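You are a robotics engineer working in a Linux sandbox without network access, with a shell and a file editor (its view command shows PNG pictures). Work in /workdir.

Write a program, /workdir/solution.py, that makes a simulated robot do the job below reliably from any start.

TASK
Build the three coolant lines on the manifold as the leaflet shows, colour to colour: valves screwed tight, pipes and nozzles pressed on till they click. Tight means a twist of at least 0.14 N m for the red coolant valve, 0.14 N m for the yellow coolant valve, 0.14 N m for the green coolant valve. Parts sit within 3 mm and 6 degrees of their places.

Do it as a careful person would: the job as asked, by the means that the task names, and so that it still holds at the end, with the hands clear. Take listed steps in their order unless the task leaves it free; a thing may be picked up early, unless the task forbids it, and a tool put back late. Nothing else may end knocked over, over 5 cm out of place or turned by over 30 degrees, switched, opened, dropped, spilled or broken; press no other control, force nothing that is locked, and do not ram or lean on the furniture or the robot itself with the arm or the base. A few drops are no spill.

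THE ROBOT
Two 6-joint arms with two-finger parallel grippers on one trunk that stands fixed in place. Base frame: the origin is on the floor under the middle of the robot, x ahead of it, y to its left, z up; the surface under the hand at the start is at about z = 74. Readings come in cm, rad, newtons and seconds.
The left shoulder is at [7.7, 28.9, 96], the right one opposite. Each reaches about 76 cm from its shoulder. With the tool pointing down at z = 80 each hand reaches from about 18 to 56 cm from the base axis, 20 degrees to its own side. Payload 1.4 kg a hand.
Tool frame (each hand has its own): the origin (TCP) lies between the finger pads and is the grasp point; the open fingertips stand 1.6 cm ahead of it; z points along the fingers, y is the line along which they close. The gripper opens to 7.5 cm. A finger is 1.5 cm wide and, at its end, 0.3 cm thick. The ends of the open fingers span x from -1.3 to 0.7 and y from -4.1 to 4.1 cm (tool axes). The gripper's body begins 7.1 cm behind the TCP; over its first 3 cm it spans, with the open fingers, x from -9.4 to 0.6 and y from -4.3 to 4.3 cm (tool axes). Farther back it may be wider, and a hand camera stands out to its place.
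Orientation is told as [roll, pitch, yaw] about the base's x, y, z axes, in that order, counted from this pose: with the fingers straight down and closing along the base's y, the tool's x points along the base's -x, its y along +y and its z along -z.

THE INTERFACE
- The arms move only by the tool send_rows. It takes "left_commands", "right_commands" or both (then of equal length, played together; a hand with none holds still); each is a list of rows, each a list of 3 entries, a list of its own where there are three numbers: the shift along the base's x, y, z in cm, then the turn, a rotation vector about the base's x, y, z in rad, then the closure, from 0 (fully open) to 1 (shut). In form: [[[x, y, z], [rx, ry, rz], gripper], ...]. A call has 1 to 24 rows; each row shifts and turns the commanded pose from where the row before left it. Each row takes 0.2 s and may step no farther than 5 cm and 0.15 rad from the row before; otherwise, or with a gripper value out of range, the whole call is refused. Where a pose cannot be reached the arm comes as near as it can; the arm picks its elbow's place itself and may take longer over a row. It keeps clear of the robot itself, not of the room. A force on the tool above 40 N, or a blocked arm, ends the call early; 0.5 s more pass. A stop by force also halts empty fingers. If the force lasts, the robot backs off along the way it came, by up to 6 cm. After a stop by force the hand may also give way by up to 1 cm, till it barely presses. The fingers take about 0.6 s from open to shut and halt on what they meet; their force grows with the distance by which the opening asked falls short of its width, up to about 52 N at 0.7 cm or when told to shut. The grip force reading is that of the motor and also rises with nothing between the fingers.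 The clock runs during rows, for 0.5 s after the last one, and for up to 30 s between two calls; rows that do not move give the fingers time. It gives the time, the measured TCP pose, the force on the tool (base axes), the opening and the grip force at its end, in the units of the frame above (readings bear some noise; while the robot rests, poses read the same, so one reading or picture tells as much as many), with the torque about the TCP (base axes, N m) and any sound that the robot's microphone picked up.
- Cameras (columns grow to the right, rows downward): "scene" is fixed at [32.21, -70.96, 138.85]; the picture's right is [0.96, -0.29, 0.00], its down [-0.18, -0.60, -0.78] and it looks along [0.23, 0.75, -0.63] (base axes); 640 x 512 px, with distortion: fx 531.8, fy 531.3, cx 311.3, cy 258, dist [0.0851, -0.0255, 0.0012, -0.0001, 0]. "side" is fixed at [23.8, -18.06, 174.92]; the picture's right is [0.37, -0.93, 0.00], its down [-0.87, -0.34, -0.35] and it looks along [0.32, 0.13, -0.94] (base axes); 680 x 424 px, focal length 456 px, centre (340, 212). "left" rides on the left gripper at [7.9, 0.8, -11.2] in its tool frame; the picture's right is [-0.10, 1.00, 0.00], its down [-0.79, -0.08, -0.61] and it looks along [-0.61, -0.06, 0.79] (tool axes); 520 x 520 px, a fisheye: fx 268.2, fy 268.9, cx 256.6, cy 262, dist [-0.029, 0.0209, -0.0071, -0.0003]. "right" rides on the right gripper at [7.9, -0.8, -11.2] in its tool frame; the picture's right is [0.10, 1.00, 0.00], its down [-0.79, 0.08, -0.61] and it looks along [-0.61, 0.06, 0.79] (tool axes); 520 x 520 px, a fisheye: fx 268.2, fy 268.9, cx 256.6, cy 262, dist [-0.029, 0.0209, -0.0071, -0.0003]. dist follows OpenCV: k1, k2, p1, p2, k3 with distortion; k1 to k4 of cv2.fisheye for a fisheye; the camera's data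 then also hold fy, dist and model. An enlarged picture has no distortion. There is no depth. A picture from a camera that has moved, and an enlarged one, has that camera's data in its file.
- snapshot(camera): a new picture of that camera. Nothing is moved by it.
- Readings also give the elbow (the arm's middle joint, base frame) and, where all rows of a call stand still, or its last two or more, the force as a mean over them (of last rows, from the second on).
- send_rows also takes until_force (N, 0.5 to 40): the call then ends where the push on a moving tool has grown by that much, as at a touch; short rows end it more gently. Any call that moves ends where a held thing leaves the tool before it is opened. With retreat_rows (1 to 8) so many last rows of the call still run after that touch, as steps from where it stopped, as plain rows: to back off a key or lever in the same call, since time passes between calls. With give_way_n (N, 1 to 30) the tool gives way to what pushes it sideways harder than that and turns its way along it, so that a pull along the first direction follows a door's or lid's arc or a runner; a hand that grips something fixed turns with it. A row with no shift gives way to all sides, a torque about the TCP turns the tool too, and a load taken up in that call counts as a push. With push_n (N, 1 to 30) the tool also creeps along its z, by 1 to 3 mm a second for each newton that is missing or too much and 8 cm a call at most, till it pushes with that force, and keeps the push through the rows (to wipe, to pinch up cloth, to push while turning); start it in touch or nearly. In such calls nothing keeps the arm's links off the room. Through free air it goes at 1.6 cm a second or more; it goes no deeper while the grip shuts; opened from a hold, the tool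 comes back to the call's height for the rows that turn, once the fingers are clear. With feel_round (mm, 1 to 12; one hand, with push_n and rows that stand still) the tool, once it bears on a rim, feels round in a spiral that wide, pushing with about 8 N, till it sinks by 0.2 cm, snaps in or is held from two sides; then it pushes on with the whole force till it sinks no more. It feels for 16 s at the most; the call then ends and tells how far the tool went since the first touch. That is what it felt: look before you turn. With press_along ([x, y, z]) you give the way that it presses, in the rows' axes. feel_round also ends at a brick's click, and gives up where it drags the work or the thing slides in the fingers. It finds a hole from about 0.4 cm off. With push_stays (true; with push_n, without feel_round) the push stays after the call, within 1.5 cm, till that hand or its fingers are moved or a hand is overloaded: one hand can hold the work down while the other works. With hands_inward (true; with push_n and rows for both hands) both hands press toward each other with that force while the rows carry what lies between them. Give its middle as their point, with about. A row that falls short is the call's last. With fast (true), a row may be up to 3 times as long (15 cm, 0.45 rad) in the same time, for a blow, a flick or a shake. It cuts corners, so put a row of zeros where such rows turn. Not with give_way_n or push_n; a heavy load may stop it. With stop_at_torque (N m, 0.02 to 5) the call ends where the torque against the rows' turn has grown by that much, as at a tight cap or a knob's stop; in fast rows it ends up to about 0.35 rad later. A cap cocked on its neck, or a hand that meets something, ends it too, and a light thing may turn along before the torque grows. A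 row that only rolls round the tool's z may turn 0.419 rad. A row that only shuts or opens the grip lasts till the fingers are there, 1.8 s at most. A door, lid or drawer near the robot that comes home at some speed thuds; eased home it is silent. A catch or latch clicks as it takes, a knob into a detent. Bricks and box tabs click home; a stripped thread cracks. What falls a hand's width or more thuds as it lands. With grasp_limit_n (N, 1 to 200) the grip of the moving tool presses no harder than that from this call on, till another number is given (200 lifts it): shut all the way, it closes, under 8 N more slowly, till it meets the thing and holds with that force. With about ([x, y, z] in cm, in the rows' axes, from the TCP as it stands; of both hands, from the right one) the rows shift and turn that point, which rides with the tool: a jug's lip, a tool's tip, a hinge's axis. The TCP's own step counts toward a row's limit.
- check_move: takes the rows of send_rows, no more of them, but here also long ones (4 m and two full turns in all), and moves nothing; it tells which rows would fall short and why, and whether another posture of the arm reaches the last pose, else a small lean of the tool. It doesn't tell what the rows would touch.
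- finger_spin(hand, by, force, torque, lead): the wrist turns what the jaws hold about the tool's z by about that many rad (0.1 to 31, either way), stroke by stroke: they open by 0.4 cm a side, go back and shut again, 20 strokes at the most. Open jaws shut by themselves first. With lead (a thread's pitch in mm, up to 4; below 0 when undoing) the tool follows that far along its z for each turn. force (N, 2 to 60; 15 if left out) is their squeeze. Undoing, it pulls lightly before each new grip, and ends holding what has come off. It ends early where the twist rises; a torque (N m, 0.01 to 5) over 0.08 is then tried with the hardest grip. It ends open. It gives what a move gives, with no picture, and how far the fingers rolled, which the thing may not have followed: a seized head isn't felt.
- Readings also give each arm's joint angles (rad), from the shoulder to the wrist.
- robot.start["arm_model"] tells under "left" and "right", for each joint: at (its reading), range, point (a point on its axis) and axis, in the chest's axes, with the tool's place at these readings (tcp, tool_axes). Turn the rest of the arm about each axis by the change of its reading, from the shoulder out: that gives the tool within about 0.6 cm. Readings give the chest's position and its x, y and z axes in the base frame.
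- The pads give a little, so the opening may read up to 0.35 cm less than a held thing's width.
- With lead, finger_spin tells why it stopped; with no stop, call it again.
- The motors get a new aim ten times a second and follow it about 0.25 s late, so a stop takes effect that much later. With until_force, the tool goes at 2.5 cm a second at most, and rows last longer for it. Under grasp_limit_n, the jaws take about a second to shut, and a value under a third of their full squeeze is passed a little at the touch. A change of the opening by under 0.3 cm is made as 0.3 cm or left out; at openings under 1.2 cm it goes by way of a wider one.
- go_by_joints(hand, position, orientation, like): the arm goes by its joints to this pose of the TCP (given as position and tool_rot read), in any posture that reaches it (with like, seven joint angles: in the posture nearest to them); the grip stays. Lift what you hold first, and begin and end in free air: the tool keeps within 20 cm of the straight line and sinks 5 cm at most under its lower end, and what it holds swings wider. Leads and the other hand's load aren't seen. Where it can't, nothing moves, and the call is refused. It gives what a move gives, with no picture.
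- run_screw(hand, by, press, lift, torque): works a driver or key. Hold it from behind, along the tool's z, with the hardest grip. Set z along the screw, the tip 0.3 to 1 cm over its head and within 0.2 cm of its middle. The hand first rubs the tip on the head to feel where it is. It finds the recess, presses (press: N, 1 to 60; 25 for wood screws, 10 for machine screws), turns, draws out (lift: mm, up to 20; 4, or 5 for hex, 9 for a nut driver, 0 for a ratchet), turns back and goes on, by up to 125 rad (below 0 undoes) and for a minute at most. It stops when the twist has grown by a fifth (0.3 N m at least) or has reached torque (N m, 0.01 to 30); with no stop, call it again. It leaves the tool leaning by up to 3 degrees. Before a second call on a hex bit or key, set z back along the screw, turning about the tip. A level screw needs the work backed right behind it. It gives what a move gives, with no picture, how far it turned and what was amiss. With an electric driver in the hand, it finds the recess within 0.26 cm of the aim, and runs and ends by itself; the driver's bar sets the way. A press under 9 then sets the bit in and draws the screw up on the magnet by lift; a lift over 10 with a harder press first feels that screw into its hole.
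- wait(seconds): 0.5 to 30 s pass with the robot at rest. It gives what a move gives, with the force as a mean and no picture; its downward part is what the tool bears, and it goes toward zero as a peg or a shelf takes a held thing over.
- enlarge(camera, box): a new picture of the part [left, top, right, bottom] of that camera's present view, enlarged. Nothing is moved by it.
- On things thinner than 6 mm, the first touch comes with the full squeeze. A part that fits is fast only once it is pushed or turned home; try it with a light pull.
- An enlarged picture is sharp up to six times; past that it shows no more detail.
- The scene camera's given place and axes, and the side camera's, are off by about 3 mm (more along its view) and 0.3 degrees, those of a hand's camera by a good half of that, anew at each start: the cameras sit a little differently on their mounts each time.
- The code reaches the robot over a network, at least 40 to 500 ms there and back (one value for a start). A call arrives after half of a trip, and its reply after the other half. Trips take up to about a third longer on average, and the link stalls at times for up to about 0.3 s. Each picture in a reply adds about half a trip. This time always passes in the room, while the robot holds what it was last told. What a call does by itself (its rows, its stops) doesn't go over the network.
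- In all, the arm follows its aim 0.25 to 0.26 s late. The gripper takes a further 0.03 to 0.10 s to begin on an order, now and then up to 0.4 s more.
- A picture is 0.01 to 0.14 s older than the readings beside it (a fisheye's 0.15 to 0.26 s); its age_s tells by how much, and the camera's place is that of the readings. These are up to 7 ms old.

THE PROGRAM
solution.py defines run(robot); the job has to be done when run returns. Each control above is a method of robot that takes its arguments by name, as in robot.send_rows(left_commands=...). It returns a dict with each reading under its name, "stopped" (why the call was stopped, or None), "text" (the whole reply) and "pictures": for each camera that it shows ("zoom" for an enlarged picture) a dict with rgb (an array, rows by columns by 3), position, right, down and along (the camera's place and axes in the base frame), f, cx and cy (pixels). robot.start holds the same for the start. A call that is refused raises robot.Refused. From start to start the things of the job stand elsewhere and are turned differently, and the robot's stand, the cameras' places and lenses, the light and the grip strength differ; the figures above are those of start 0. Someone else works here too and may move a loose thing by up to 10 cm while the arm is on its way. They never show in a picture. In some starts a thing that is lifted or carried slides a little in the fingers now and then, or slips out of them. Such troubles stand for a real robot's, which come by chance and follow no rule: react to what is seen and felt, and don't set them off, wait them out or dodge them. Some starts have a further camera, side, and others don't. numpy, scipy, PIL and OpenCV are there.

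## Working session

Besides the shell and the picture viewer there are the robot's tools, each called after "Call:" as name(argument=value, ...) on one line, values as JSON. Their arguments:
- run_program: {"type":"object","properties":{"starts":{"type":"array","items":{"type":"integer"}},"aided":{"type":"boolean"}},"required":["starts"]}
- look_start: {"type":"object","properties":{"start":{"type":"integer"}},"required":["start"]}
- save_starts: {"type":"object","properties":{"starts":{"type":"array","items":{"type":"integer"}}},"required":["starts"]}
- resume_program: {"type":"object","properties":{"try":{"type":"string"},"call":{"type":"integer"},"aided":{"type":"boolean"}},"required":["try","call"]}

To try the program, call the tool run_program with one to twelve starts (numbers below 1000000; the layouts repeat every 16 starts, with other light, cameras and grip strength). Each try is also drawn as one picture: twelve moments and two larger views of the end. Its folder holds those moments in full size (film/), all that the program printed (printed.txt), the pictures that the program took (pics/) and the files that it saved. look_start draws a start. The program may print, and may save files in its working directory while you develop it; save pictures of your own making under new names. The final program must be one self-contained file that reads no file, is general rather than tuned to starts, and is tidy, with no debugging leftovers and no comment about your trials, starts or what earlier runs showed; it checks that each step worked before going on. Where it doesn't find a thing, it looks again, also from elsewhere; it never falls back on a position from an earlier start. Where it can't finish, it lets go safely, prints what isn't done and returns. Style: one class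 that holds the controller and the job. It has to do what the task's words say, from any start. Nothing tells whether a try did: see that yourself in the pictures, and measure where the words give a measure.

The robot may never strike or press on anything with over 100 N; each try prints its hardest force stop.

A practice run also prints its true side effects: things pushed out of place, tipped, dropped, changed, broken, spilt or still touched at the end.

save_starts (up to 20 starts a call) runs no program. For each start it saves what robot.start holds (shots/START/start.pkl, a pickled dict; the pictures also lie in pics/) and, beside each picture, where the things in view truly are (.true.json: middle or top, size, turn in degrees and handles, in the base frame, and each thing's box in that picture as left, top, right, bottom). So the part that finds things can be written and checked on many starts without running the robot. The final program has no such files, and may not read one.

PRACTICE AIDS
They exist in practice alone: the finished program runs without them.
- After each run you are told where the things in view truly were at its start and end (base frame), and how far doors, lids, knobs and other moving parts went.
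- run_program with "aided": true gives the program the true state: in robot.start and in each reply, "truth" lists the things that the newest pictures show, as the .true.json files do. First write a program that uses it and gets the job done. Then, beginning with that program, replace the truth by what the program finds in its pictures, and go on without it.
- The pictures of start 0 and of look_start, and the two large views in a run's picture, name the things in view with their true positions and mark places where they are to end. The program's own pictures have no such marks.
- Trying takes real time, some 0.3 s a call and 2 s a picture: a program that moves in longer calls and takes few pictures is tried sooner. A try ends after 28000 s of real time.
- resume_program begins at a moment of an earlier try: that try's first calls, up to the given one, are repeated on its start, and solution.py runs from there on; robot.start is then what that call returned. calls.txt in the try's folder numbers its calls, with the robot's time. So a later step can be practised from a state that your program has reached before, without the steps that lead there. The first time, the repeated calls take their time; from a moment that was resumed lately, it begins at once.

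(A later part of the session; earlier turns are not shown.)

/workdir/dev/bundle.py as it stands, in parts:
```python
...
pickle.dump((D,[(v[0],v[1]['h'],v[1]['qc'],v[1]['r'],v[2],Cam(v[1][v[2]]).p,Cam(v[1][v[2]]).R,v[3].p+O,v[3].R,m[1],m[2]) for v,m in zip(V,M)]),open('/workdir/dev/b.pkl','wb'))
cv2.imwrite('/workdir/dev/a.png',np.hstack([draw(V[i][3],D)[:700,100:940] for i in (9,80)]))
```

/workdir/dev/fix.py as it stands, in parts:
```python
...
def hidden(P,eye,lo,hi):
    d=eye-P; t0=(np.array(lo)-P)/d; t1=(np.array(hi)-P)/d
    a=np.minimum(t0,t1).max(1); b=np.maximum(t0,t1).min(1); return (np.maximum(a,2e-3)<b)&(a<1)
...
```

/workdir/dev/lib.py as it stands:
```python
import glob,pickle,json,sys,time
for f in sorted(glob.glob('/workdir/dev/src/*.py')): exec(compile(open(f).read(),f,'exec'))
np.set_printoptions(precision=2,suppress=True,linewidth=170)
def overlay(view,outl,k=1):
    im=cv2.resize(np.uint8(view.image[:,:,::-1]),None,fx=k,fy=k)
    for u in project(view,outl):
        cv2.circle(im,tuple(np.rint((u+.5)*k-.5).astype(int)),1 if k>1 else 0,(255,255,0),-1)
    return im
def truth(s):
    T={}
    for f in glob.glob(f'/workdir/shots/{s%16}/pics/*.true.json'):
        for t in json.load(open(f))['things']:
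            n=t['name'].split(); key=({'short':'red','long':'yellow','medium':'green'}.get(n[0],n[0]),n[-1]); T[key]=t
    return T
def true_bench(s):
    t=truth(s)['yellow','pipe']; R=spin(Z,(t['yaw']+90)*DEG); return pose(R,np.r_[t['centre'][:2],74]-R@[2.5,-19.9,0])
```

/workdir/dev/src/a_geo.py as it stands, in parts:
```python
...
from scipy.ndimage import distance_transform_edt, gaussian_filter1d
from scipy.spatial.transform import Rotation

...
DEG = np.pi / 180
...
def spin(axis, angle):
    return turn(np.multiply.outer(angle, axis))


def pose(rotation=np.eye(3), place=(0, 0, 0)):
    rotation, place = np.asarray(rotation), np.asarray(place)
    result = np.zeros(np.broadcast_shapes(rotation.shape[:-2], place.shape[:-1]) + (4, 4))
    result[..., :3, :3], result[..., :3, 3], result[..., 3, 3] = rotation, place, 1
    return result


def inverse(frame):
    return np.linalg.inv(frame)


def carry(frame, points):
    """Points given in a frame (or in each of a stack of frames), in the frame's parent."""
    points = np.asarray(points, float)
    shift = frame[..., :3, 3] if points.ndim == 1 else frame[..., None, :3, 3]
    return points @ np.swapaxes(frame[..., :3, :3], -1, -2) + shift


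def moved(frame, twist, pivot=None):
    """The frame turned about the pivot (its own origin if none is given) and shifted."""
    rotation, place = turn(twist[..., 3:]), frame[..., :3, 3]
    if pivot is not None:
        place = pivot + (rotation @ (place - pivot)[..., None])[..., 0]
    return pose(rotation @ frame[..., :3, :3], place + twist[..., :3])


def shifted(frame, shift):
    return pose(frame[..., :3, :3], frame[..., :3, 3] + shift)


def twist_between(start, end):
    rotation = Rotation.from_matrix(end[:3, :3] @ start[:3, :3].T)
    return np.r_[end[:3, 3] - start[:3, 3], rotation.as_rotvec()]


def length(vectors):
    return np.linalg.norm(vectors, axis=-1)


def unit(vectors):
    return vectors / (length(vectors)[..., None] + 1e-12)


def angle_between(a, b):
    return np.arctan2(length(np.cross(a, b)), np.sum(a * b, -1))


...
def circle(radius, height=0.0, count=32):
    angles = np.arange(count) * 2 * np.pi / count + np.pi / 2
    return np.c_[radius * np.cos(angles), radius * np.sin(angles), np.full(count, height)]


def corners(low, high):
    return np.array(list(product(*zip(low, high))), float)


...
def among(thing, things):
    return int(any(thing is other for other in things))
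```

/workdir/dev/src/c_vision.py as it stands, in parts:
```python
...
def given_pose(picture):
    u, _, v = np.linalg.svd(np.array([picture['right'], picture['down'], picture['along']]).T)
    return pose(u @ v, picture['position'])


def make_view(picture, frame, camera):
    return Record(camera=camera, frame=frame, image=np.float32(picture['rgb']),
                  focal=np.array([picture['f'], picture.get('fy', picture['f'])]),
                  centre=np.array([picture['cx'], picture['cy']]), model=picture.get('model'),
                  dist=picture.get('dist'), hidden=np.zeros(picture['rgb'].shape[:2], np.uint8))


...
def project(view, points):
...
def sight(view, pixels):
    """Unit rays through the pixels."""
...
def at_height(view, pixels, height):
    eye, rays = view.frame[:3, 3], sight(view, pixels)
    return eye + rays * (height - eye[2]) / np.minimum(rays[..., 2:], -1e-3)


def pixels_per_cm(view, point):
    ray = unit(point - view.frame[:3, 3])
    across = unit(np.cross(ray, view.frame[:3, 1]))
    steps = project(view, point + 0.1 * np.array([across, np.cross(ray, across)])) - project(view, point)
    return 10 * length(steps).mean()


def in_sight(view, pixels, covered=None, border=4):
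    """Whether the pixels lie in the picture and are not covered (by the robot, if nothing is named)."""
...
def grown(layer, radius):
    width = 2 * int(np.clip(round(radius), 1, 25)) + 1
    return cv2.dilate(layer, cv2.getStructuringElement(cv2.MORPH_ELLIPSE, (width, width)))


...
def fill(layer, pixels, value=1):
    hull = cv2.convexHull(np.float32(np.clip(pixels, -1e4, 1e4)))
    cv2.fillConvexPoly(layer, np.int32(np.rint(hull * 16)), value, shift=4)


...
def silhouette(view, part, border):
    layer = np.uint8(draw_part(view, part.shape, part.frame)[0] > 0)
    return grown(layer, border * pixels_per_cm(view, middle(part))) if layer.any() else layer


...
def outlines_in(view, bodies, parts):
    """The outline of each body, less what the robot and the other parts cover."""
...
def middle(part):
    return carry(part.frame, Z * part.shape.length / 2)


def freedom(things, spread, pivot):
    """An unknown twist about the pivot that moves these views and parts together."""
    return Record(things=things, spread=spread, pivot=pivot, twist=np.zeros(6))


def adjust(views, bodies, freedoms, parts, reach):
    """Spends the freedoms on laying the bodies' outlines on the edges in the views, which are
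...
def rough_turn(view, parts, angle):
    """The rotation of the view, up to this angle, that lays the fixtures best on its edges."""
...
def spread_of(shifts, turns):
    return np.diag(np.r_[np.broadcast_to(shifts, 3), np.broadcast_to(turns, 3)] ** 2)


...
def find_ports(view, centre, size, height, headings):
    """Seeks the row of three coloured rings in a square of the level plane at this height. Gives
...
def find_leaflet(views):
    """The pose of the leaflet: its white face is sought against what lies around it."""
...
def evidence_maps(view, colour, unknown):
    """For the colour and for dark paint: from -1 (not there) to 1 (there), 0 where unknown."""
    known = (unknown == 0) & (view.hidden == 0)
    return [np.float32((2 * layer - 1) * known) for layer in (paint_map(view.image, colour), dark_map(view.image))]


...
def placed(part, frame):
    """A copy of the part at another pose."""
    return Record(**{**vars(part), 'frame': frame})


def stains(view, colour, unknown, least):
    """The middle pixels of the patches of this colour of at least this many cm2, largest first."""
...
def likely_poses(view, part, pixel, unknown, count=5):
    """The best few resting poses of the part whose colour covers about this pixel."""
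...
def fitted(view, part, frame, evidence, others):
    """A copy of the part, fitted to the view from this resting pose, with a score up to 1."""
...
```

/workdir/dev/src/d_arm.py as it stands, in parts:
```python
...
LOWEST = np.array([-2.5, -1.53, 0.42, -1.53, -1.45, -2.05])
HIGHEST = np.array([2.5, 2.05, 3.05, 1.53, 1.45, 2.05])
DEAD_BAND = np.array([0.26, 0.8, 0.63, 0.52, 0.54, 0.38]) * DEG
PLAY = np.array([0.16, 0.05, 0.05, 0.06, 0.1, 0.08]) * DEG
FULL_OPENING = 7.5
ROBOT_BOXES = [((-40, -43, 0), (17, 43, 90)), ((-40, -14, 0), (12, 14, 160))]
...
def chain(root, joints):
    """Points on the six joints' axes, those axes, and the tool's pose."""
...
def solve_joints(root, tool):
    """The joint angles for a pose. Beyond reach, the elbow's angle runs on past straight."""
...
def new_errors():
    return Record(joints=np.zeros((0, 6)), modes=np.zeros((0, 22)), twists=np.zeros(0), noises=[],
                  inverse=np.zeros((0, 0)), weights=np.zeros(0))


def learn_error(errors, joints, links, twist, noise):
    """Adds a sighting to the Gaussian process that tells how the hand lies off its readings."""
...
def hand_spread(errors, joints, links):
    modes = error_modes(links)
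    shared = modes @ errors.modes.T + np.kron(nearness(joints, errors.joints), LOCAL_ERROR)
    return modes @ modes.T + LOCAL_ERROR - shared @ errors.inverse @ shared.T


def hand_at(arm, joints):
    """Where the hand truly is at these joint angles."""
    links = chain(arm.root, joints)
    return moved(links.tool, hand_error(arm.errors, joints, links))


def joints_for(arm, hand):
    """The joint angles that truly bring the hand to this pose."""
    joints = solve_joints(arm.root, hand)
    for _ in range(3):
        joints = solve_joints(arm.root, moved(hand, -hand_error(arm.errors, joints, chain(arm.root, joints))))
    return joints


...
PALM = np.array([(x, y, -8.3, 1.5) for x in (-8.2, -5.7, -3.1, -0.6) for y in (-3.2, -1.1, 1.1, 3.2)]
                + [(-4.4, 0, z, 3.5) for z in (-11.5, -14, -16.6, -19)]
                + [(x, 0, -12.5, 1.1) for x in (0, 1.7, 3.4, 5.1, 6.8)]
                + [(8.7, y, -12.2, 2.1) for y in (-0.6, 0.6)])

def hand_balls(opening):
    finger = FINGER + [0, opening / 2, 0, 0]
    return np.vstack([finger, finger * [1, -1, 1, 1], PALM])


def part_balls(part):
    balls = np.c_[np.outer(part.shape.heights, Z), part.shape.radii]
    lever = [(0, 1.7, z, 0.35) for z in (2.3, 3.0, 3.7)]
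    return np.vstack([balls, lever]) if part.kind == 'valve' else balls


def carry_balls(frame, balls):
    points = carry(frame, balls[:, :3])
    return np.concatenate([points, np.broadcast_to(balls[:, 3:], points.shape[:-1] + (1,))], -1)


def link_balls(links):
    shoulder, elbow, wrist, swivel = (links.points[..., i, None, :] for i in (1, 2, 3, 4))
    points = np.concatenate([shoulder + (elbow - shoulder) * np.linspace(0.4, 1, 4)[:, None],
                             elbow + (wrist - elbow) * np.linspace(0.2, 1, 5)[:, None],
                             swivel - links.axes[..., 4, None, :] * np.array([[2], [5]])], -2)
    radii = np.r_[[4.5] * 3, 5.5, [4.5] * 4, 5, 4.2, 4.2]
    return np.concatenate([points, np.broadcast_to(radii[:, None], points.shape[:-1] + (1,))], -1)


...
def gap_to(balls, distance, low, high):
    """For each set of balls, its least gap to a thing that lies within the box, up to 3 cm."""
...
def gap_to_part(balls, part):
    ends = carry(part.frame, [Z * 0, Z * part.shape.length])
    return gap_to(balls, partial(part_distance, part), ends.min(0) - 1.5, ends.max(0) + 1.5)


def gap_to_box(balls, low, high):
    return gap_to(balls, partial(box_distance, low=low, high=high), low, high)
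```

```bash
cd /workdir/dev; cat t1.py; cat > src/e_grips.py <<'E'


# ---------------------------------------------------------------- grips
# A grip is the tool's pose in the part's frame. Across the part it has a station (the height on
# the part), a slant (from the foot's direction to the fingers') and a depth (of the part's axis
# ahead of the TCP).

MOUNTING_GRIPS = {
    'valve': ((3.1, 3.5), (60, 52, 68, 75, 45)),
    'pipe': ((4.85, 2.85, 6.85), (70, 62, 78, 55, 86)),
    'nozzle': ((0.8,), (80, 72, 88, 64, 96)),
}


def grip_across(station, slant, depth, roll):
    rotation = spin(Z, roll) @ spin(Y, np.pi - slant)
    return pose(rotation, np.multiply.outer(station, Z) - rotation[..., 2] * np.asarray(depth)[..., None])


def rolls_for(part, tilts):
    """Directions round the part to come from, with a cost: from above if it lies, any if it stands."""
    down = -part.frame[2, :3]
    if abs(down[2]) > 0.8:
        rolls = np.arange(0, 360, 15) * DEG
        costs = np.zeros(len(rolls))
    else:
        tilts = np.array(tilts) * DEG
        rolls, costs = np.arctan2(down[1], down[0]) + tilts, 3 * np.abs(tilts)
    if part.kind == 'valve':
        costs = costs + 3 * np.minimum(np.abs(np.sin(rolls)), 0.2 + 0.5 * np.abs(np.cos(rolls)))
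    return list(zip(rolls, costs))


def width_in(part, grips):
    """The part's reach to either side of the jaws' middle, where the fingers pass it."""
    balls = carry_balls(inverse(grips), part_balls(part))
    x, y, z, radius = np.moveaxis(balls, -1, 0)
    passed = (x < 0.75 + 0.5 * radius) & (x > np.minimum(z, 1.6) * 0.9 - 1.5 - 0.5 * radius) & (z < 1.6 + 0.5 * radius)
    return np.max((y + radius) * passed, -1), np.max((radius - y) * passed, -1)


def grips_from(part, choices):
    """Grips for rows of (station, slant, depth, roll, cost), each centred on the part's width."""
    station, slant, depth, roll, costs = np.transpose(choices)
    grips = grip_across(station, slant, depth, roll)
    ahead, behind = width_in(part, grips)
    grips = shifted(grips, grips[:, :3, 1] * (ahead - behind)[:, None] / 2)
    return Record(poses=grips, widths=ahead + behind, costs=costs)


def mounting_grips(part, mount_costs):
    """Grips that the part can be mounted with, given the cost of that by station and slant."""
    return grips_from(part, [(station, slant * DEG, depth, roll, cost + extra + 0.8 * depth)
                             for (station, slant), cost in mount_costs.items()
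                             for roll, extra in rolls_for(part, (0, -12, 12, -24, 24))
                             for depth in (0.2, 0.45, 0.7, 0.95)])


def moving_grips(part):
    """Any grips that the part can be moved with: across it or, if it is short, end to end."""
    top, half = part.shape.length, part.shape.length / 2
    stations = {'valve': (0.55, 1.5, 3.0, 3.6, top - 0.65), 'nozzle': (0.4, 0.8, half + 0.5, top - 0.5),
                'pipe': (0.7, 2.85, 4.85, top - 1.85, top - 0.65)}[part.kind]
    grips = grips_from(part, [(station, slant * DEG, depth, roll, extra + depth + abs(slant - 90) / 60
                               + 0.2 * abs(station - half))
                              for station in stations for slant in range(30, 151, 10) for depth in (0.3, 0.7, 1.05)
                              for roll, extra in rolls_for(part, (0, -12, 12, -24, 24, -36, 36))])
    both = [grips, Record(**{**vars(grips), 'poses': grips.poses @ pose(spin(Z, np.pi))})]
    if top < 6:
        rotations = np.array([spin(Z, roll) @ spin(Y, np.pi / 2) @ spin(Z, side * np.pi / 2)
                              for roll, _ in rolls_for(part, range(-60, 61, 10)) for side in (-1, 1)])
        both += [Record(poses=pose(rotations, half * Z - depth * rotations[..., 2]),
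                        widths=np.full(len(rotations), top), costs=np.full(len(rotations), 2.5 + depth))
                 for depth in (0.3, 0.7, 1.05)]
    return Record(**{key: np.concatenate([vars(each)[key] for each in both]) for key in vars(grips)})
E
cat > src/f_job.py <<'E'


# ---------------------------------------------------------------- the job

class CoolantLines:
    """Finds the things, steers both arms and builds the three lines."""

    def __init__(self, robot):
        self.robot = robot
        self.random = np.random.default_rng(1)
        self.bench = np.eye(4)
        self.leaflet = None
        self.lenses = {name: make_view(picture, given_pose(picture), name)
                       for name, picture in robot.start['pictures'].items()}
        self.parts = [Record(colour=colour, kind=kind, shape=shape, frame=None, score=0, holder=None, mounted=False)
                      for (colour, kind), shape in SHAPES.items()]
        self.arms = {name: self.new_arm(name) for name in ('right', 'left')}
        self.fixed_cameras = [name for name in ('side', 'scene') if name in self.lenses]
        self.read(robot.start)

    def new_arm(self, name):
        start = self.robot.start
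        base = pose(place=np.array(start['arm_model'][name]['point'][0]) * [1, 1, 0] + start['chest position'] * Z)
        tool = self.tool_reading(start, name)
        return Record(name=name, base=base, root=base, aim=solve_joints(base, tool), closure=0.0, held=None,
                      errors=new_errors(), mount=inverse(tool) @ self.lenses[name].frame, rest=None)

    # ------------------------------------------------------------ readings and moves

    @staticmethod
    def tool_reading(reply, name):
        rotation = Rotation.from_euler('xyz', reply[name + '_tool_rot']).as_matrix() @ np.diag([-1, 1, -1])
        return pose(rotation, reply[name + '_position'])

    def read(self, reply):
        for name, arm in self.arms.items():
            arm.motors = solve_joints(arm.base, self.tool_reading(reply, name))
            arm.joints = arm.motors - PLAY * np.clip((arm.aim - arm.motors) / DEAD_BAND, -1, 1)
            arm.hand = hand_at(arm, arm.joints)
            arm.opening = reply[name + '_grip_width']
            force = reply.get(name + '_mean force', reply[name + '_contact_force'])
            arm.load = (np.array([force, reply[name + '_ft_torque']]) @ self.bench[:3, :3]).ravel()
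            if arm.held:
                arm.held.frame = arm.hand @ arm.grip
        return reply

    def send(self, arm, aims, **options):
        """Commands the arm through these joint angles, one row each. Gives the last reply."""
        for first in range(0, len(aims), 24):
            path = np.vstack([arm.aim, aims[first:first + 24]])
            tools = chain(arm.base, path).tool
            twists = [twist_between(a, b) for a, b in zip(tools, tools[1:])]
            rows = [[twist[:3].tolist(), twist[3:].tolist(), arm.closure] for twist in twists]
            reply = self.robot.send_rows(**{arm.name + '_commands': rows}, **options)
            arm.aim = path[-1]
            self.read(reply)
            if reply['stopped']:
                arm.aim = arm.motors
                break
        return reply

    @staticmethod
    def rows_through(arm, waypoints, pace=1.0):
        """Joint angles from the present aim through the waypoints, in steps that a row may take."""
        aims, last = [], arm.aim
        for waypoint in waypoints:
            tools = chain(arm.base, np.linspace(last, waypoint, 41)).tool
            shifts = length(np.diff(tools[:, :3, 3], axis=0))
            turns = length(np.diff(tools[:, :3, :3], axis=0).reshape(-1, 9)) / np.sqrt(2)
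            run = np.r_[0, np.cumsum(np.maximum(shifts / 4.5, turns / 0.135) + 1e-6)]
            shares = np.interp(np.linspace(0, run[-1], 1 + int(np.ceil(run[-1] / pace))), run, np.linspace(0, 1, 41))
            aims += list(last + np.outer(shares[1:], waypoint - last))
            last = waypoint
        return np.array(aims)

    def travel(self, arm, goal):
        """Takes the arm round the things to these joint angles. Tells whether it got there."""
        for _ in range(2):
            route = self.route(arm, goal)
            if route is None:
                return False
            if not self.send(arm, self.rows_through(arm, route))['stopped']:
                return True
        return False

    def follow(self, arm, hands, **options):
        """Leads the hand through these poses, each joint's command being ahead by its friction."""
        path = np.vstack([arm.joints, joints_for(arm, np.array(hands))])
        lead, aims = arm.aim - arm.joints, []
        for k in range(1, len(path)):
            way = path[min(k + 2, len(path) - 1)] - path[k - 1]
            turning = (np.abs(way) > 0.05 * DEG) & (way * lead < 0.5 * DEAD_BAND * np.abs(way))
            lead = np.where(turning, np.sign(way) * (0.85 * DEAD_BAND + PLAY), lead)
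            aims.append(np.clip(path[k] + lead, LOWEST - [0, 0, 0.1, 0, 0, 0], HIGHEST))
        return self.send(arm, self.rows_through(arm, aims), **options)

    def glide(self, arm, goal, step=1.5, **options):
        """Moves the hand straight to this pose, by this many cm a row."""
        twist = twist_between(arm.hand, goal)
        count = int(np.ceil(max(length(twist[:3]), 12 * length(twist[3:]), 1e-3) / step))
        return self.follow(arm, moved(arm.hand, np.outer(np.arange(1, count + 1) / count, twist)), **options)

    def settle(self, arm, goal, tolerance=0.08):
        """Brings the hand to this pose through free air. Tells whether it is there."""
        for _ in range(5):
            self.glide(arm, goal)
            miss = twist_between(arm.hand, goal)
            if length(miss[:3]) < tolerance and length(miss[3:]) < 0.1 * tolerance:
                break
        return length(miss[:3]) < 3 * tolerance

    def set_jaws(self, arm, opening, **options):
        arm.closure = float(np.clip(1 - opening / FULL_OPENING, 0, 1))
        return self.send(arm, np.array([arm.aim]), **options)

    # ------------------------------------------------------------ free room

    def known_parts(self, *skipped):
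        return [part for part in self.parts if part.frame is not None and not among(part, skipped)]

    @staticmethod
    def arm_balls(arm, joints, opening=None, hands=None):
        hands = hand_at(arm, joints) if hands is None else hands
        balls = [link_balls(chain(arm.root, joints)),
                 carry_balls(hands, hand_balls(arm.opening if opening is None else opening))]
        return np.concatenate(balls, -2)

    def room(self, arm, balls, *skipped):
        """For each set of balls, the gap to the nearest thing, up to 3 cm."""
        gaps = [np.min(balls[..., 2] - balls[..., 3], -1)] + [gap_to_box(balls, *box) for box in FIXTURES]
        gaps += [gap_to_part(balls, part) for part in self.known_parts(arm.held, *skipped)]
        if self.leaflet is not None:
            box = carry(self.leaflet, corners(LEAFLET[0], [LEAFLET_DEPTH, *LEAFLET[2, 1:]]))
            gaps.append(gap_to(balls, partial(leaflet_distance, self.leaflet), box.min(0), box.max(0)) - 0.5)
        outer = carry_balls(self.bench, balls[..., 4:, :].reshape(-1, 4)).reshape(balls.shape[:-2] + (-1, 4))
        gaps += [gap_to_box(outer, *box) for box in ROBOT_BOXES]
        for other in self.arms.values():
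            if other is not arm:
                hull = np.vstack([link_balls(chain(other.root, other.joints)), carry_balls(other.hand, HAND_HULL)])
                gaps.append(gap_to(balls, lambda points: np.min(cdist(points, hull[:, :3]) - hull[:, 3], 1),
                                   hull[:, :3].min(0) - 7, hull[:, :3].max(0) + 7))
        return np.min(gaps, axis=0)

    def arm_room(self, arm, joints):
        """The gap round the arm and what it holds at each of these joint angles."""
        hands = hand_at(arm, joints)
        balls = self.arm_balls(arm, joints, hands=hands)
        if arm.held:
            balls = np.concatenate([balls, carry_balls(hands @ arm.grip, part_balls(arm.held))], -2)
        return self.room(arm, balls)

    def route(self, arm, goal):
        """Waypoints to the goal that keep clear of everything, or None."""
        ends = np.array([arm.joints, goal])
        hands, tight = hand_at(arm, ends), self.arm_room(arm, ends) - 0.25
        inward = unit((arm.root[:3, 3] - hands[:, :3, 3]) * [1, 1, 0])
        options = [ends[[0, 0, 1, 1]]]
        for spread in np.linspace(0.1, 1, 150):
            shifts = self.random.uniform(0, 25 * spread, (2, 2))
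            via = solve_joints(arm.root, shifted(hands, shifts[:, :1] * Z + shifts[:, 1:] * inward))
            via = np.clip(via + self.random.normal(0, 0.25 * spread ** 2, (2, 6)), LOWEST + 0.1, HIGHEST - 0.1)
            options.append(np.vstack([ends[0], via, ends[1]]))
        options.sort(key=lambda points: length(np.diff(points, axis=0) * [3, 3, 2, 1, 1, 0.5]).sum())
        for points in options:
            path = np.vstack([np.linspace(a, b, 2 + int(length((b - a) * [20, 20, 15, 8, 8, 5])))
                              for a, b in zip(points, points[1:])])
            places = chain(arm.root, path).tool[:, :3, 3]
            needed = np.min(tight + 0.2 * length(places[:, None] - places[[0, -1]]), 1)
            if (self.arm_room(arm, path) >= np.minimum(needed, 2.0)).all():
                return [b for a, b in zip(points, points[1:]) if np.abs(b - a).max() > 1e-6] or [goal]
        return None

    # ------------------------------------------------------------ looking

    def lens(self, camera):
        """The camera's lens at its present pose."""
        lens = self.lenses[camera]
        if camera in self.arms:
            lens.frame = self.arms[camera].hand @ self.arms[camera].mount
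        return lens

    def picture(self, camera, point=None, radius=7.0):
        """A new view, enlarged round the point if one is given; None if that is out of sight."""
        lens = self.lens(camera)
        if point is None:
            picture = self.robot.snapshot(camera=camera)['pictures'][camera]
        else:
            centre, size = project(lens, point), np.array(lens.hidden.shape[::-1])
            if not in_sight(lens, centre):
                return None
            half = np.clip(radius * pixels_per_cm(lens, point), size.min() / 12, size.min() / 3) * size / size.min()
            centre = np.clip(centre, half, size - half)
            box = np.rint(np.r_[centre - half, centre + half]).astype(int).tolist()
            picture = self.robot.enlarge(camera=camera, box=box)['pictures']['zoom']
        view = make_view(picture, lens.frame, camera)
        self.mask_arms(view)
        return view

    def mask_arms(self, view):
        for arm in self.arms.values():
            balls = self.arm_balls(arm, arm.joints, hands=arm.hand)
            if view.camera == arm.name:
                balls = balls[-len(hand_balls(0)):-len(PALM)]
            mask_balls(view, balls)

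    def printed_areas(self, view):
        """Where the view shows the parts' colours on other things: rings, labels, barb and leaflet."""
        layer = np.zeros_like(view.hidden)
        patches = [corners(*BARB)]
        for colour, port in PORTS.items():
            patches += [port + circle(1.85), corners((-2, port[1] - 1.5, 2.7), (-2, port[1] + 1.5, 3.85))]
        if self.leaflet is not None:
            face = [np.linspace(a + 0.05 * (b - a), b, 12) for a, b in zip(np.linspace(*LEAFLET[:2], 12),
                                                                           np.linspace(*LEAFLET[:1:-1], 12))]
            patches.append(carry(self.leaflet, np.vstack(face)))
        for points in patches:
            ahead = points[unit(points - view.frame[:3, 3]) @ view.frame[:3, 2] > 0.3]
            if len(ahead) > 2:
                fill(layer, project(view, ahead))
        return grown(layer, 1)

    def measure(self, arm, views, bodies=(), freedoms=(), reach=0.5):
        """Fits the fixtures and these parts to the views and learns from it where the hand is."""
        links, pivot = chain(arm.root, arm.joints), arm.hand[:3, 3]
        spread = hand_spread(arm.errors, arm.joints, links) * 2 + spread_of(0.06, 0.15 * DEG)
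        hand, own = Record(frame=arm.hand), [view for view in views if view.camera == arm.name]
        whole = freedom([hand] + own + [arm.held] * bool(arm.held), spread, pivot)
        doubt = np.sqrt(np.trace(spread[3:, 3:]))
        if doubt > 1.2 * DEG:
            twist = np.r_[0, 0, 0, rough_turn(own[0], self.known_parts(), min(3 * doubt, 0.16))]
            for thing in whole.things:
                thing.frame = moved(thing.frame, twist, own[0].frame[:3, 3])
            reach = 1.0
        slack = [freedom([view], spread_of(0.07, 0.04 * DEG), view.frame[:3, 3])
                 for view in views if view.camera != arm.name]
        adjust(views, [FIXED, *bodies], [whole, *freedoms, *slack], self.known_parts(), reach)
        sure = FIXED.found > 40 and FIXED.share > 0.4
        if sure:
            information = np.linalg.inv(whole.left) - np.linalg.inv(spread)
            noise = np.linalg.inv(information + np.linalg.inv(spread_of(10, 1)))
            seen = noise @ np.linalg.solve(whole.left, twist_between(arm.hand, hand.frame))
            learn_error(arm.errors, arm.joints, links, twist_between(links.tool, arm.hand) + seen,
                        noise + spread_of(0.03, 0.05 * DEG))
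        if arm.held:
            arm.grip = inverse(hand.frame) @ arm.held.frame
        arm.hand = hand_at(arm, arm.joints)
        if arm.held:
            arm.held.frame = arm.hand @ arm.grip
        return sure, hand.frame

    def find_bench(self):
        """Finds the manifold and fits the fixed cameras to it. Tells whether it was found."""
        views = [self.picture(camera) for camera in self.fixed_cameras]
        score, bench = max((find_ports(view, (45, 0), 55, TABLE_HEIGHT + PORT_HEIGHT, np.arange(-80, 81, 2) * DEG)
                            for view in views), key=lambda result: result[0])
        if score < 0.1:
            return False
        self.bench = bench
        for arm in self.arms.values():
            arm.root = inverse(bench) @ arm.base
            arm.hand = hand_at(arm, arm.joints)
        for view in views:
            view.frame = self.lenses[view.camera].frame = inverse(bench) @ view.frame
        return True

    def fit_fixed_cameras(self):
        """Fits the fixed cameras, and the arms' bases along with them, to the fixtures."""
        views = [self.picture(camera) for camera in self.fixed_cameras]
        robot = Record(frame=inverse(self.bench))
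        for reach in (1.5, 0.3):
            freedoms = [freedom([robot] + views, spread_of([1, 1, 0.05], [1e-4, 1e-4, 2 * DEG]), np.zeros(3))]
            freedoms += [freedom([view for view in views if view.camera == camera], spread_of(0.4, 0.35 * DEG),
                                 self.lenses[camera].frame[:3, 3]) for camera in self.fixed_cameras]
            adjust(views, [FIXED], freedoms, [], reach)
            for view in views:
                self.lenses[view.camera].frame = view.frame
            if reach > 1:
                views += filter(None, [self.picture(camera, 2 * Z, 14) for camera in self.fixed_cameras])
        self.bench = inverse(robot.frame)
        for arm in self.arms.values():
            arm.root = robot.frame @ arm.base
            arm.hand = hand_at(arm, arm.joints)
        self.leaflet = find_leaflet(views[:len(self.fixed_cameras)])[1]

    def park(self, arm):
        """Takes the arm to where it hides least of the table and is out of the other's way."""
        if arm.rest is None:
            outward = np.sign(arm.base[1, 3]) * np.arange(-30, 111, 10) * DEG
            choices = np.array([[azimuth, 0.05, 1.75, 1.25, 0, 0] for azimuth in outward])
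            balls = self.arm_balls(arm, choices)
            table = np.array(list(product(range(-24, 22, 4), range(-44, 45, 4), [1])))
            costs = 3 * np.abs(outward) + 2 * np.maximum(45 - length(hand_at(arm, choices)[:, :2, 3]), 0)
            for camera in self.fixed_cameras:
                costs += [hidden_by(each, self.lenses[camera].frame[:3, 3], table).sum() for each in balls]
            arm.rest = choices[np.argmin(costs + 1000 * (self.room(arm, balls) < 2))]
        return np.abs(arm.joints - arm.rest).max() < 0.1 or self.travel(arm, arm.rest)

    def take_turn(self, arm):
        """Gets the other arm out of this one's way."""
        for other in self.arms.values():
            if other is not arm:
                self.park(other)

    def look_from(self, arm, point, distance=28.0, novelty=0.0):
        """Takes the hand's camera to a steep view of the point; with novelty, to a posture unlike
        those that it has been seen in. Tells whether it got there."""
        bearing = np.arctan2(*carry(inverse(arm.root), point)[1::-1])
        joints = self.random.uniform([bearing - 0.6, -0.3, 0.7, -0.6, -0.7, -1.6],
                                     [bearing + 0.6, 1.3, 2.3, 1.4, 0.7, 1.6], (6000, 6))
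        hands = chain(arm.root, joints).tool
        eyes = hands @ arm.mount
        ways = point - eyes[:, :3, 3]
        costs = (4 * angle_between(ways, eyes[:, :3, 2] - 0.15 * eyes[:, :3, 1]) + 2 * angle_between(ways, -Z)
                 + np.abs(length(ways) - distance) / 8 + 0.3 * length(joints - arm.joints)
                 + 9 * (hands[:, 2, 3] < 12))
        if novelty and len(arm.errors.joints):
            costs -= novelty * np.min(length((joints[:, None] - arm.errors.joints) * [2, 2, 2, 1.5, 1.5, 0.7]), 1)
        best = joints[np.argsort(costs)[:60]]
        return any(self.travel(arm, goal) for goal in best[self.arm_room(arm, best) > 2.5][:3])

    def calibrate(self, arm):
        """Looks at the manifold from several postures to learn where the hand truly is."""
        self.take_turn(arm)
        for _ in range(8):
            if len(arm.errors.joints) >= 3:
                return True
            if self.look_from(arm, self.random.uniform(-4, 4) * Y, 28, 1.5):
                self.measure(arm, [self.picture(arm.name)])
        return False

    def recognise(self, view, colour, least=0.55):
        """Names and places the loose parts of this colour in the view. Gives those it has placed."""
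        loose = [part for part in self.parts if part.colour == colour and not part.mounted and not part.holder]
        others, unknown, found = self.known_parts(*loose), self.printed_areas(view), []
        for part in others:
            if part.colour == colour or part.kind == 'pipe' and abs(part.frame[2, 2]) > 0.8:
                unknown |= silhouette(view, part, 0.1)
        trials, tried = [], []
        while loose:
            evidence = evidence_maps(view, colour, unknown)
            for pixel in stains(view, colour, unknown, 0.5)[:3]:
                if all(length(pixel - other) > 5 for other in tried):
                    tried.append(pixel)
                    trials += [(part, fitted(view, part, frame, evidence, others))
                               for part in loose for frame in likely_poses(view, part, pixel, unknown)]
            trials += [(part, fitted(view, part, pose(place=peg), evidence, others))
                       for part in loose for peg in RACK_PEGS
                       if part.kind == 'pipe' and not found and in_sight(view, project(view, peg + 5 * Z))]
            part, best = max(trials, key=lambda trial: trial[1].score, default=(None, None))
            if not trials or best.score < least:
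                break
            if part.frame is None or best.score > part.score - 0.05 or length(middle(best) - middle(part)) < 2 \
                    and best.score > part.score - 0.15:
                part.frame, part.score = best.frame, best.score
                found.append(part)
            unknown |= silhouette(view, best, 0.1)
            loose = [other for other in loose if other is not part]
            trials = [trial for trial in trials if trial[0] is not part and gap_to_part(part_balls_at(trial[1]), best) > -0.5]
        return found

    def search(self, camera):
        """Enlarges each patch of colour in the camera's view that no known part accounts for."""
        view = self.picture(camera)
        if camera in self.arms:
            view.frame = self.measure(self.arms[camera], [view])[1] @ self.arms[camera].mount
        for colour in PORTS:
            visited = []
            for _ in range(5):
                wanted = [part for part in self.parts if part.colour == colour and part.frame is None]
                unknown = self.printed_areas(view)
                for part in self.known_parts():
                    unknown |= silhouette(view, part, 0.5) * np.uint8(part.colour == colour)
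                points = [at_height(view, pixel, 1.5) for pixel in stains(view, colour, unknown, 0.4)]
                points += [peg + 4 * Z for peg in RACK_PEGS[1:2] if any(part.kind == 'pipe' for part in wanted)]
                points = [point for point in points if all(length(point - other) > 3 for other in visited)]
                if not wanted or not points:
                    break
                visited.append(points[0])
                close = self.picture(camera, points[0], 10)
                if close:
                    self.recognise(close, colour)

    def survey(self, wanted):
        """Seeks the parts whose places are unknown, by the fixed cameras and then by the hands',
        till the wanted ones are found. Tells whether they are."""
        for arm in self.arms.values():
            self.park(arm)
        for camera in self.fixed_cameras:
            self.search(camera)
        for x, y in ((6, 12), (6, -12), (8, 34), (8, -34), (-16, 22), (-16, -22), (-12, 45), (-12, -45), (-18, 0)):
            if all(part.frame is not None for part in wanted):
                return True
            point = np.array([x, y, 0.0])
            arm = min(self.arms.values(), key=lambda arm: length(arm.root[:3, 3] - point))
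            self.take_turn(arm)
            if self.look_from(arm, point, 34):
                self.search(arm.name)
        return all(part.frame is not None for part in wanted)

    def prepare(self):
        if not self.find_bench():
            return False
        for arm in self.arms.values():
            self.park(arm)
        self.fit_fixed_cameras()
        for camera in self.fixed_cameras:
            self.search(camera)
        return all(self.calibrate(arm) for arm in self.arms.values())
E
python3 - <<'E'
p='/workdir/dev/src/d_arm.py'; s=open(p).read()
s=s.replace('''

def hand_balls(opening):''','''HAND_HULL = np.array([(-1, 0, -2, 5), (-4.4, 0, -8, 7), (-4.4, 0, -15, 5), (6, 0, -12.3, 5)])


def hand_balls(opening):''')
s=s.replace('''def link_balls(links):''','''def part_balls_at(part):
    return carry_balls(part.frame, part_balls(part))


def link_balls(links):''')
s+='''

def hidden_by(balls, eye, points):
    """Whether the balls lie in the way from the eye to each point."""
    ways, centres = unit(points - eye), balls[:, :3] - eye
    return (length(centres) ** 2 - (ways @ centres.T) ** 2 < balls[:, 3] ** 2).any(1)


def mask_balls(view, balls):
    """Marks as hidden what lies behind the balls."""
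    ways = balls[:, :3] - view.frame[:3, 3]
    across = unit(np.cross(ways, view.frame[:3, 1]))
    rims = np.stack([across, np.cross(unit(ways), across), unit(ways)], 1)
    ahead = (unit(ways) @ view.frame[:3, 2] > 0.4) & (length(ways) > 1.5 * balls[:, 3])
    for ball, rim in zip(balls[ahead], rims[ahead]):
        fill(view.hidden, project(view, ball[:3] + circle(ball[3] + 0.25, 0, 12) @ rim))
'''
open(p,'w').write(s)
p='/workdir/dev/src/a_geo.py'; s=open(p).read()
s=s.replace("from scipy.spatial.transform","from scipy.spatial.distance import cdist\nfrom scipy.spatial.transform")
open(p,'w').write(s)
E
cat > dbg.py <<'E'
import pickle, time, traceback, os
np.set_printoptions(precision=2, suppress=True, linewidth=200)
LOG = open('log.txt', 'w')
NOW = [0]
def log(*a):
    print('%6.1f' % NOW[0], *a, file=LOG, flush=True)
SHOT = [0]
def shot(view, job, tag, bodies=None):
    im = np.ascontiguousarray(np.uint8(view.image[:, :, ::-1]))
    edge = cv2.dilate(view.hidden, np.ones((3, 3))) > view.hidden
    im[edge] = (255, 0, 255)
    parts = job.known_parts()
    for P, _, _ in outlines_in(view, [FIXED] + parts, parts):
        if len(P):
            for u in project(view, P): cv2.circle(im, tuple(int(x) for x in np.rint(u)), 0, (255, 255, 0), -1)
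    SHOT[0] += 1
    cv2.imwrite('v%03d_%s_%s.jpg' % (SHOT[0], view.camera, tag), im, [1, 88])
def tw(t): return np.r_[t[:3], t[3:] / DEG]
def pp(part):
    if part.frame is None: return '%s %s ?' % (part.colour, part.kind)
    u = part.frame[:3, 2]
    return '%s %s %s head %.0f slope %.0f sc %.2f' % (part.colour, part.kind, middle(part), np.arctan2(u[1], u[0]) / DEG, np.arcsin(np.clip(u[2], -1, 1)) / DEG, part.score)
class Spy:
    def __init__(s, robot): s.r = robot; s.start = robot.start; s.Refused = robot.Refused; s.n = 0
    def __getattr__(s, k):
        f = getattr(s.r, k)
        def g(**kw):
            r = f(**kw); s.n += 1
            NOW[0] = r.get('time_s', NOW[0])
            extra = [l for l in r['text'].split('\n') if l and not l.startswith(('left_', 'right_', 'time_s', 'chest', 'right joints', 'left joints'))]
            if k not in ('snapshot', 'enlarge') and (r.get('stopped') or extra): log('  call', s.n, k, 'STOP' if r.get('stopped') else '', r.get('stopped') or '', extra)
            return r
        return g
class Dbg(CoolantLines):
    def measure(self, arm, views, *a, **k):
        before = arm.hand; r = super().measure(arm, views, *a, **k)
        log('measure', arm.name, [v.camera for v in views], r[0], 'fix', FIXED.found, round(FIXED.share, 2), 'hand', tw(twist_between(before, r[1])), [(b.colour, b.kind, b.found, round(b.share, 2)) for b in (a[0] if a else k.get('bodies', ()))])
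        for v in views: shot(v, self, 'm')
        return r
    def recognise(self, view, colour, *a, **k):
        t = time.process_time(); r = super().recognise(view, colour, *a, **k)
        log('recognise', view.camera, colour, [pp(p) for p in r], '%.1fs' % (time.process_time() - t)); shot(view, self, colour)
        return r
    def route(self, arm, goal):
        t = time.process_time(); r = super().route(arm, goal)
        if r is None or time.process_time() - t > 1: log('route', arm.name, r and len(r), '%.1fs' % (time.process_time() - t), self.arm_room(arm, np.array([arm.joints, goal])))
        return r
    def save(self, tag):
        d = {k: v for k, v in vars(self).items() if k != 'robot'}
        d['lenses'] = {k: Record(**{**vars(v), 'image': None}) for k, v in self.lenses.items()}
        d['parts'] = self.parts; shapes = [p.shape for p in self.parts]
        for p in self.parts: p.shape = None
        pickle.dump(d, open('state_%s.pkl' % tag, 'wb')); log('SAVED', tag, 'at call', self.robot.n)
        for p, s in zip(self.parts, shapes): p.shape = s
    @classmethod
    def load(cls, robot, path):
        self = cls.__new__(cls); vars(self).update(pickle.load(open(path, 'rb'))); self.robot = robot
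        for p in self.parts: p.shape = SHAPES[p.colour, p.kind]
        return self
def guarded(f):
    def run(robot):
        try: f(Spy(robot))
        except Exception: log(traceback.format_exc()); print(traceback.format_exc()[-600:])
    return run
E
cat > x1.py <<'E'
@guarded
def run(robot):
    job = Dbg(robot); ok = job.prepare(); log('prepared', ok, job.bench[:3, 3], 'leaflet', job.leaflet[:3, 3], np.arctan2(job.leaflet[1, 0], job.leaflet[0, 0]) / DEG, [a.rest[0] / DEG for a in job.arms.values()])
    ok = job.survey(job.parts)
    for p in job.parts: log(pp(p))
    for a in job.arms.values(): job.park(a)
    for c in job.fixed_cameras:
        v = job.picture(c)
        for u in project(v, carry(job.leaflet, np.vstack([np.linspace(a, b, 30) for a, b in zip(LEAFLET, np.roll(LEAFLET, -1, 0))]))): cv2.circle(v.image, tuple(int(x) for x in np.rint(u)), 1, (255, 0, 0), -1)
        shot(v, job, 'all')
    job.save('survey'); print(ok)
E
cat > mk.sh <<'E'
#!/bin/bash
# builds solution.py from src plus the given dev files (none: the production program)
cd /workdir/dev; if [ $# = 0 ]; then cat src/*.py tail.py > ../solution.py; else cat src/*.py dbg.py "$@" > ../solution.py; fi; python3 -m py_compile ../solution.py; rm -rf ../__pycache__
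E
./mk.sh x1.py; wc ../solution.py
```

```text
from lib import *
for s in range(16):
    S=pickle.load(open(f'/workdir/shots/{s}/start.pkl','rb')); o=[]
    for c in ('scene','side'):
        p=S['pictures'][c]; v=make_view(p,given_pose(p),c); t=time.time()
        sc,B=find_ports(v,(45,0),55,78.3,np.arange(-100,100,2)*DEG)
        o.append(f"{sc:.2f} {twist_between(true_bench(s),B)[[0,1,5]]} {time.time()-t:.1f}s")
    print(s,*o)
 1430  8864 71713 ../solution.py
```

Call:
run_program(starts=[15])

```text
start 15: the program ran to its end; ended at 27 s after 21 calls; force stops 0; side effects: none; picture: runs/007_start15/film.png
truly, at the start (base frame, cm): red coolant valve middle [58.4, -8.5, 75.2], turned -152.0 degrees; short jointed pipe middle [59.2, -28.1, 75.2], turned -94.0 degrees; red needle nozzle middle [57.2, 13.2, 74.9], turned -103.0 degrees; yellow coolant valve middle [46.8, 16.9, 75.2], turned -19.0 degrees; long jointed pipe middle [52.5, -27.4, 81.1], turned -90.0 degrees; yellow wide nozzle middle [45.6, 30.9, 75.1], turned 92.0 degrees; green coolant valve middle [58.3, 24.4, 75.2], turned 165.0 degrees; medium jointed pipe middle [52.5, -34.0, 80.1], turned -90.0 degrees; green shower nozzle middle [56.8, -19.0, 75.3], turned 32.0 degrees
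truly, at the end (base frame, cm): red coolant valve middle [58.4, -8.5, 75.2], turned -152.0 degrees; short jointed pipe middle [59.2, -28.1, 75.2], turned -94.0 degrees; red needle nozzle middle [57.2, 13.2, 74.9], turned -103.0 degrees; yellow coolant valve middle [46.8, 16.9, 75.2], turned -19.0 degrees; long jointed pipe middle [52.5, -27.4, 81.1], turned -90.0 degrees; yellow wide nozzle middle [45.6, 30.9, 75.1], turned 92.0 degrees; green coolant valve middle [58.3, 24.4, 75.2], turned 165.0 degrees; medium jointed pipe middle [52.5, -34.0, 80.1], turned -90.0 degrees; green shower nozzle middle [56.8, -19.0, 75.3], turned 32.0 degrees
False
```

```bash
cd /workdir/runs/007_start15; cat log.txt; ls; cat calls.txt | head -30
```

```text
   6.8 recognise side red ['red valve [ 8.6  -0.76  1.74] head 119 slope 3 sc 0.86', 'red pipe [  9.18 -20.61   1.25] head -95 slope -4 sc 0.85'] 2.7s
   6.8 recognise side red ['red nozzle [ 7.26 20.68  0.89] head -103 slope -12 sc 0.88'] 1.8s
   6.8 recognise side yellow ['yellow pipe [-4.9  42.85  1.21] head 93 slope -10 sc 0.85', 'yellow valve [-3.54 24.48  1.33] head -110 slope 6 sc 0.84'] 3.6s
   6.8 recognise side green [] 0.1s
   6.8 recognise side green ['green valve [ 8.56 31.79  1.5 ] head 75 slope -2 sc 0.92'] 1.9s
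   6.8 recognise side green [] 0.1s
   6.8 recognise side green ['green nozzle [  6.91 -11.53   1.32] head -59 slope 5 sc 0.91', 'green pipe [  2.51 -26.49   6.18] head 135 slope 89 sc 0.85'] 3.8s
   6.8 prepared False [50.28 -7.59 74.01] leaflet [16.25 -0.5  -0.  ] -5.142857142857142 [np.float64(-70.0), np.float64(20.0)]
   6.8 red valve [ 8.6  -0.76  1.74] head 119 slope 3 sc 0.86
   6.8 yellow valve [-3.54 24.48  1.33] head -110 slope 6 sc 0.84
   6.8 green valve [ 8.56 31.79  1.5 ] head 75 slope -2 sc 0.92
   6.8 red pipe [  9.18 -20.61   1.25] head -95 slope -4 sc 0.85
   6.8 yellow pipe [-4.9  42.85  1.21] head 93 slope -10 sc 0.85
   6.8 green pipe [  2.51 -26.49   6.18] head 135 slope 89 sc 0.85
   6.8 red nozzle [ 7.26 20.68  0.89] head -103 slope -12 sc 0.88
   6.8 yellow nozzle ?
   6.8 green nozzle [  6.91 -11.53   1.32] head -59 slope 5 sc 0.91
   6.8 SAVED survey at call 21
calls.txt
film
film.png
log.txt
pics
printed.txt
solution.py
state_survey.pkl
v001_side_red.jpg
v002_side_red.jpg
v003_side_yellow.jpg
v004_side_green.jpg
v005_side_green.jpg
v006_side_green.jpg
v007_side_green.jpg
v008_side_all.jpg
v009_scene_all.jpg
1 0.2 s snapshot
2 0.5 s snapshot
3 5.5 s send_rows
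4 6.8 s send_rows
5 7.0 s snapshot
6 7.3 s snapshot
7 7.6 s enlarge
8 7.9 s enlarge
9 8.6 s snapshot
10 8.9 s enlarge
11 12.1 s enlarge
12 14.2 s enlarge
13 18.1 s enlarge
14 18.5 s enlarge
15 20.7 s enlarge
16 21.1 s enlarge
17 25.2 s snapshot
18 25.7 s snapshot
19 26.1 s snapshot
20 26.6 s snapshot
21 26.9 s snapshot
```

```bash
cd /workdir/dev; cat > mo.py <<'E'
import sys,cv2,numpy as np,glob
# mo.py cols width files... -> dev/a.png
cols,w=int(sys.argv[1]),int(sys.argv[2]); ims=[]
for f in sys.argv[3:]:
    im=cv2.imread(f); k=w/im.shape[1]; im=cv2.resize(im,None,fx=k,fy=k,interpolation=cv2.INTER_AREA if k<1 else cv2.INTER_LINEAR)[:,:w]
    cv2.putText(im,f.split('/')[-2][-10:]+'/'+f.split('/')[-1][:-4] if '/' in f else f[:-4],(3,14),0,.45,(0,255,255),1); ims.append(im)
rows=[]
for i in range(0,len(ims),cols):
    r=ims[i:i+cols]; h=max(x.shape[0] for x in r)
    r=[cv2.copyMakeBorder(x,0,h-x.shape[0],0,w-x.shape[1],0) for x in r]; r+=[0*r[0]]*(cols-len(r)); rows.append(np.hstack(r))
cv2.imwrite('/workdir/dev/a.png',np.vstack(rows))
E
cd ../runs/007_start15; python3 ../../dev/mo.py 2 680 v003* v004* v008* v009*
```

```text
(no output)
```

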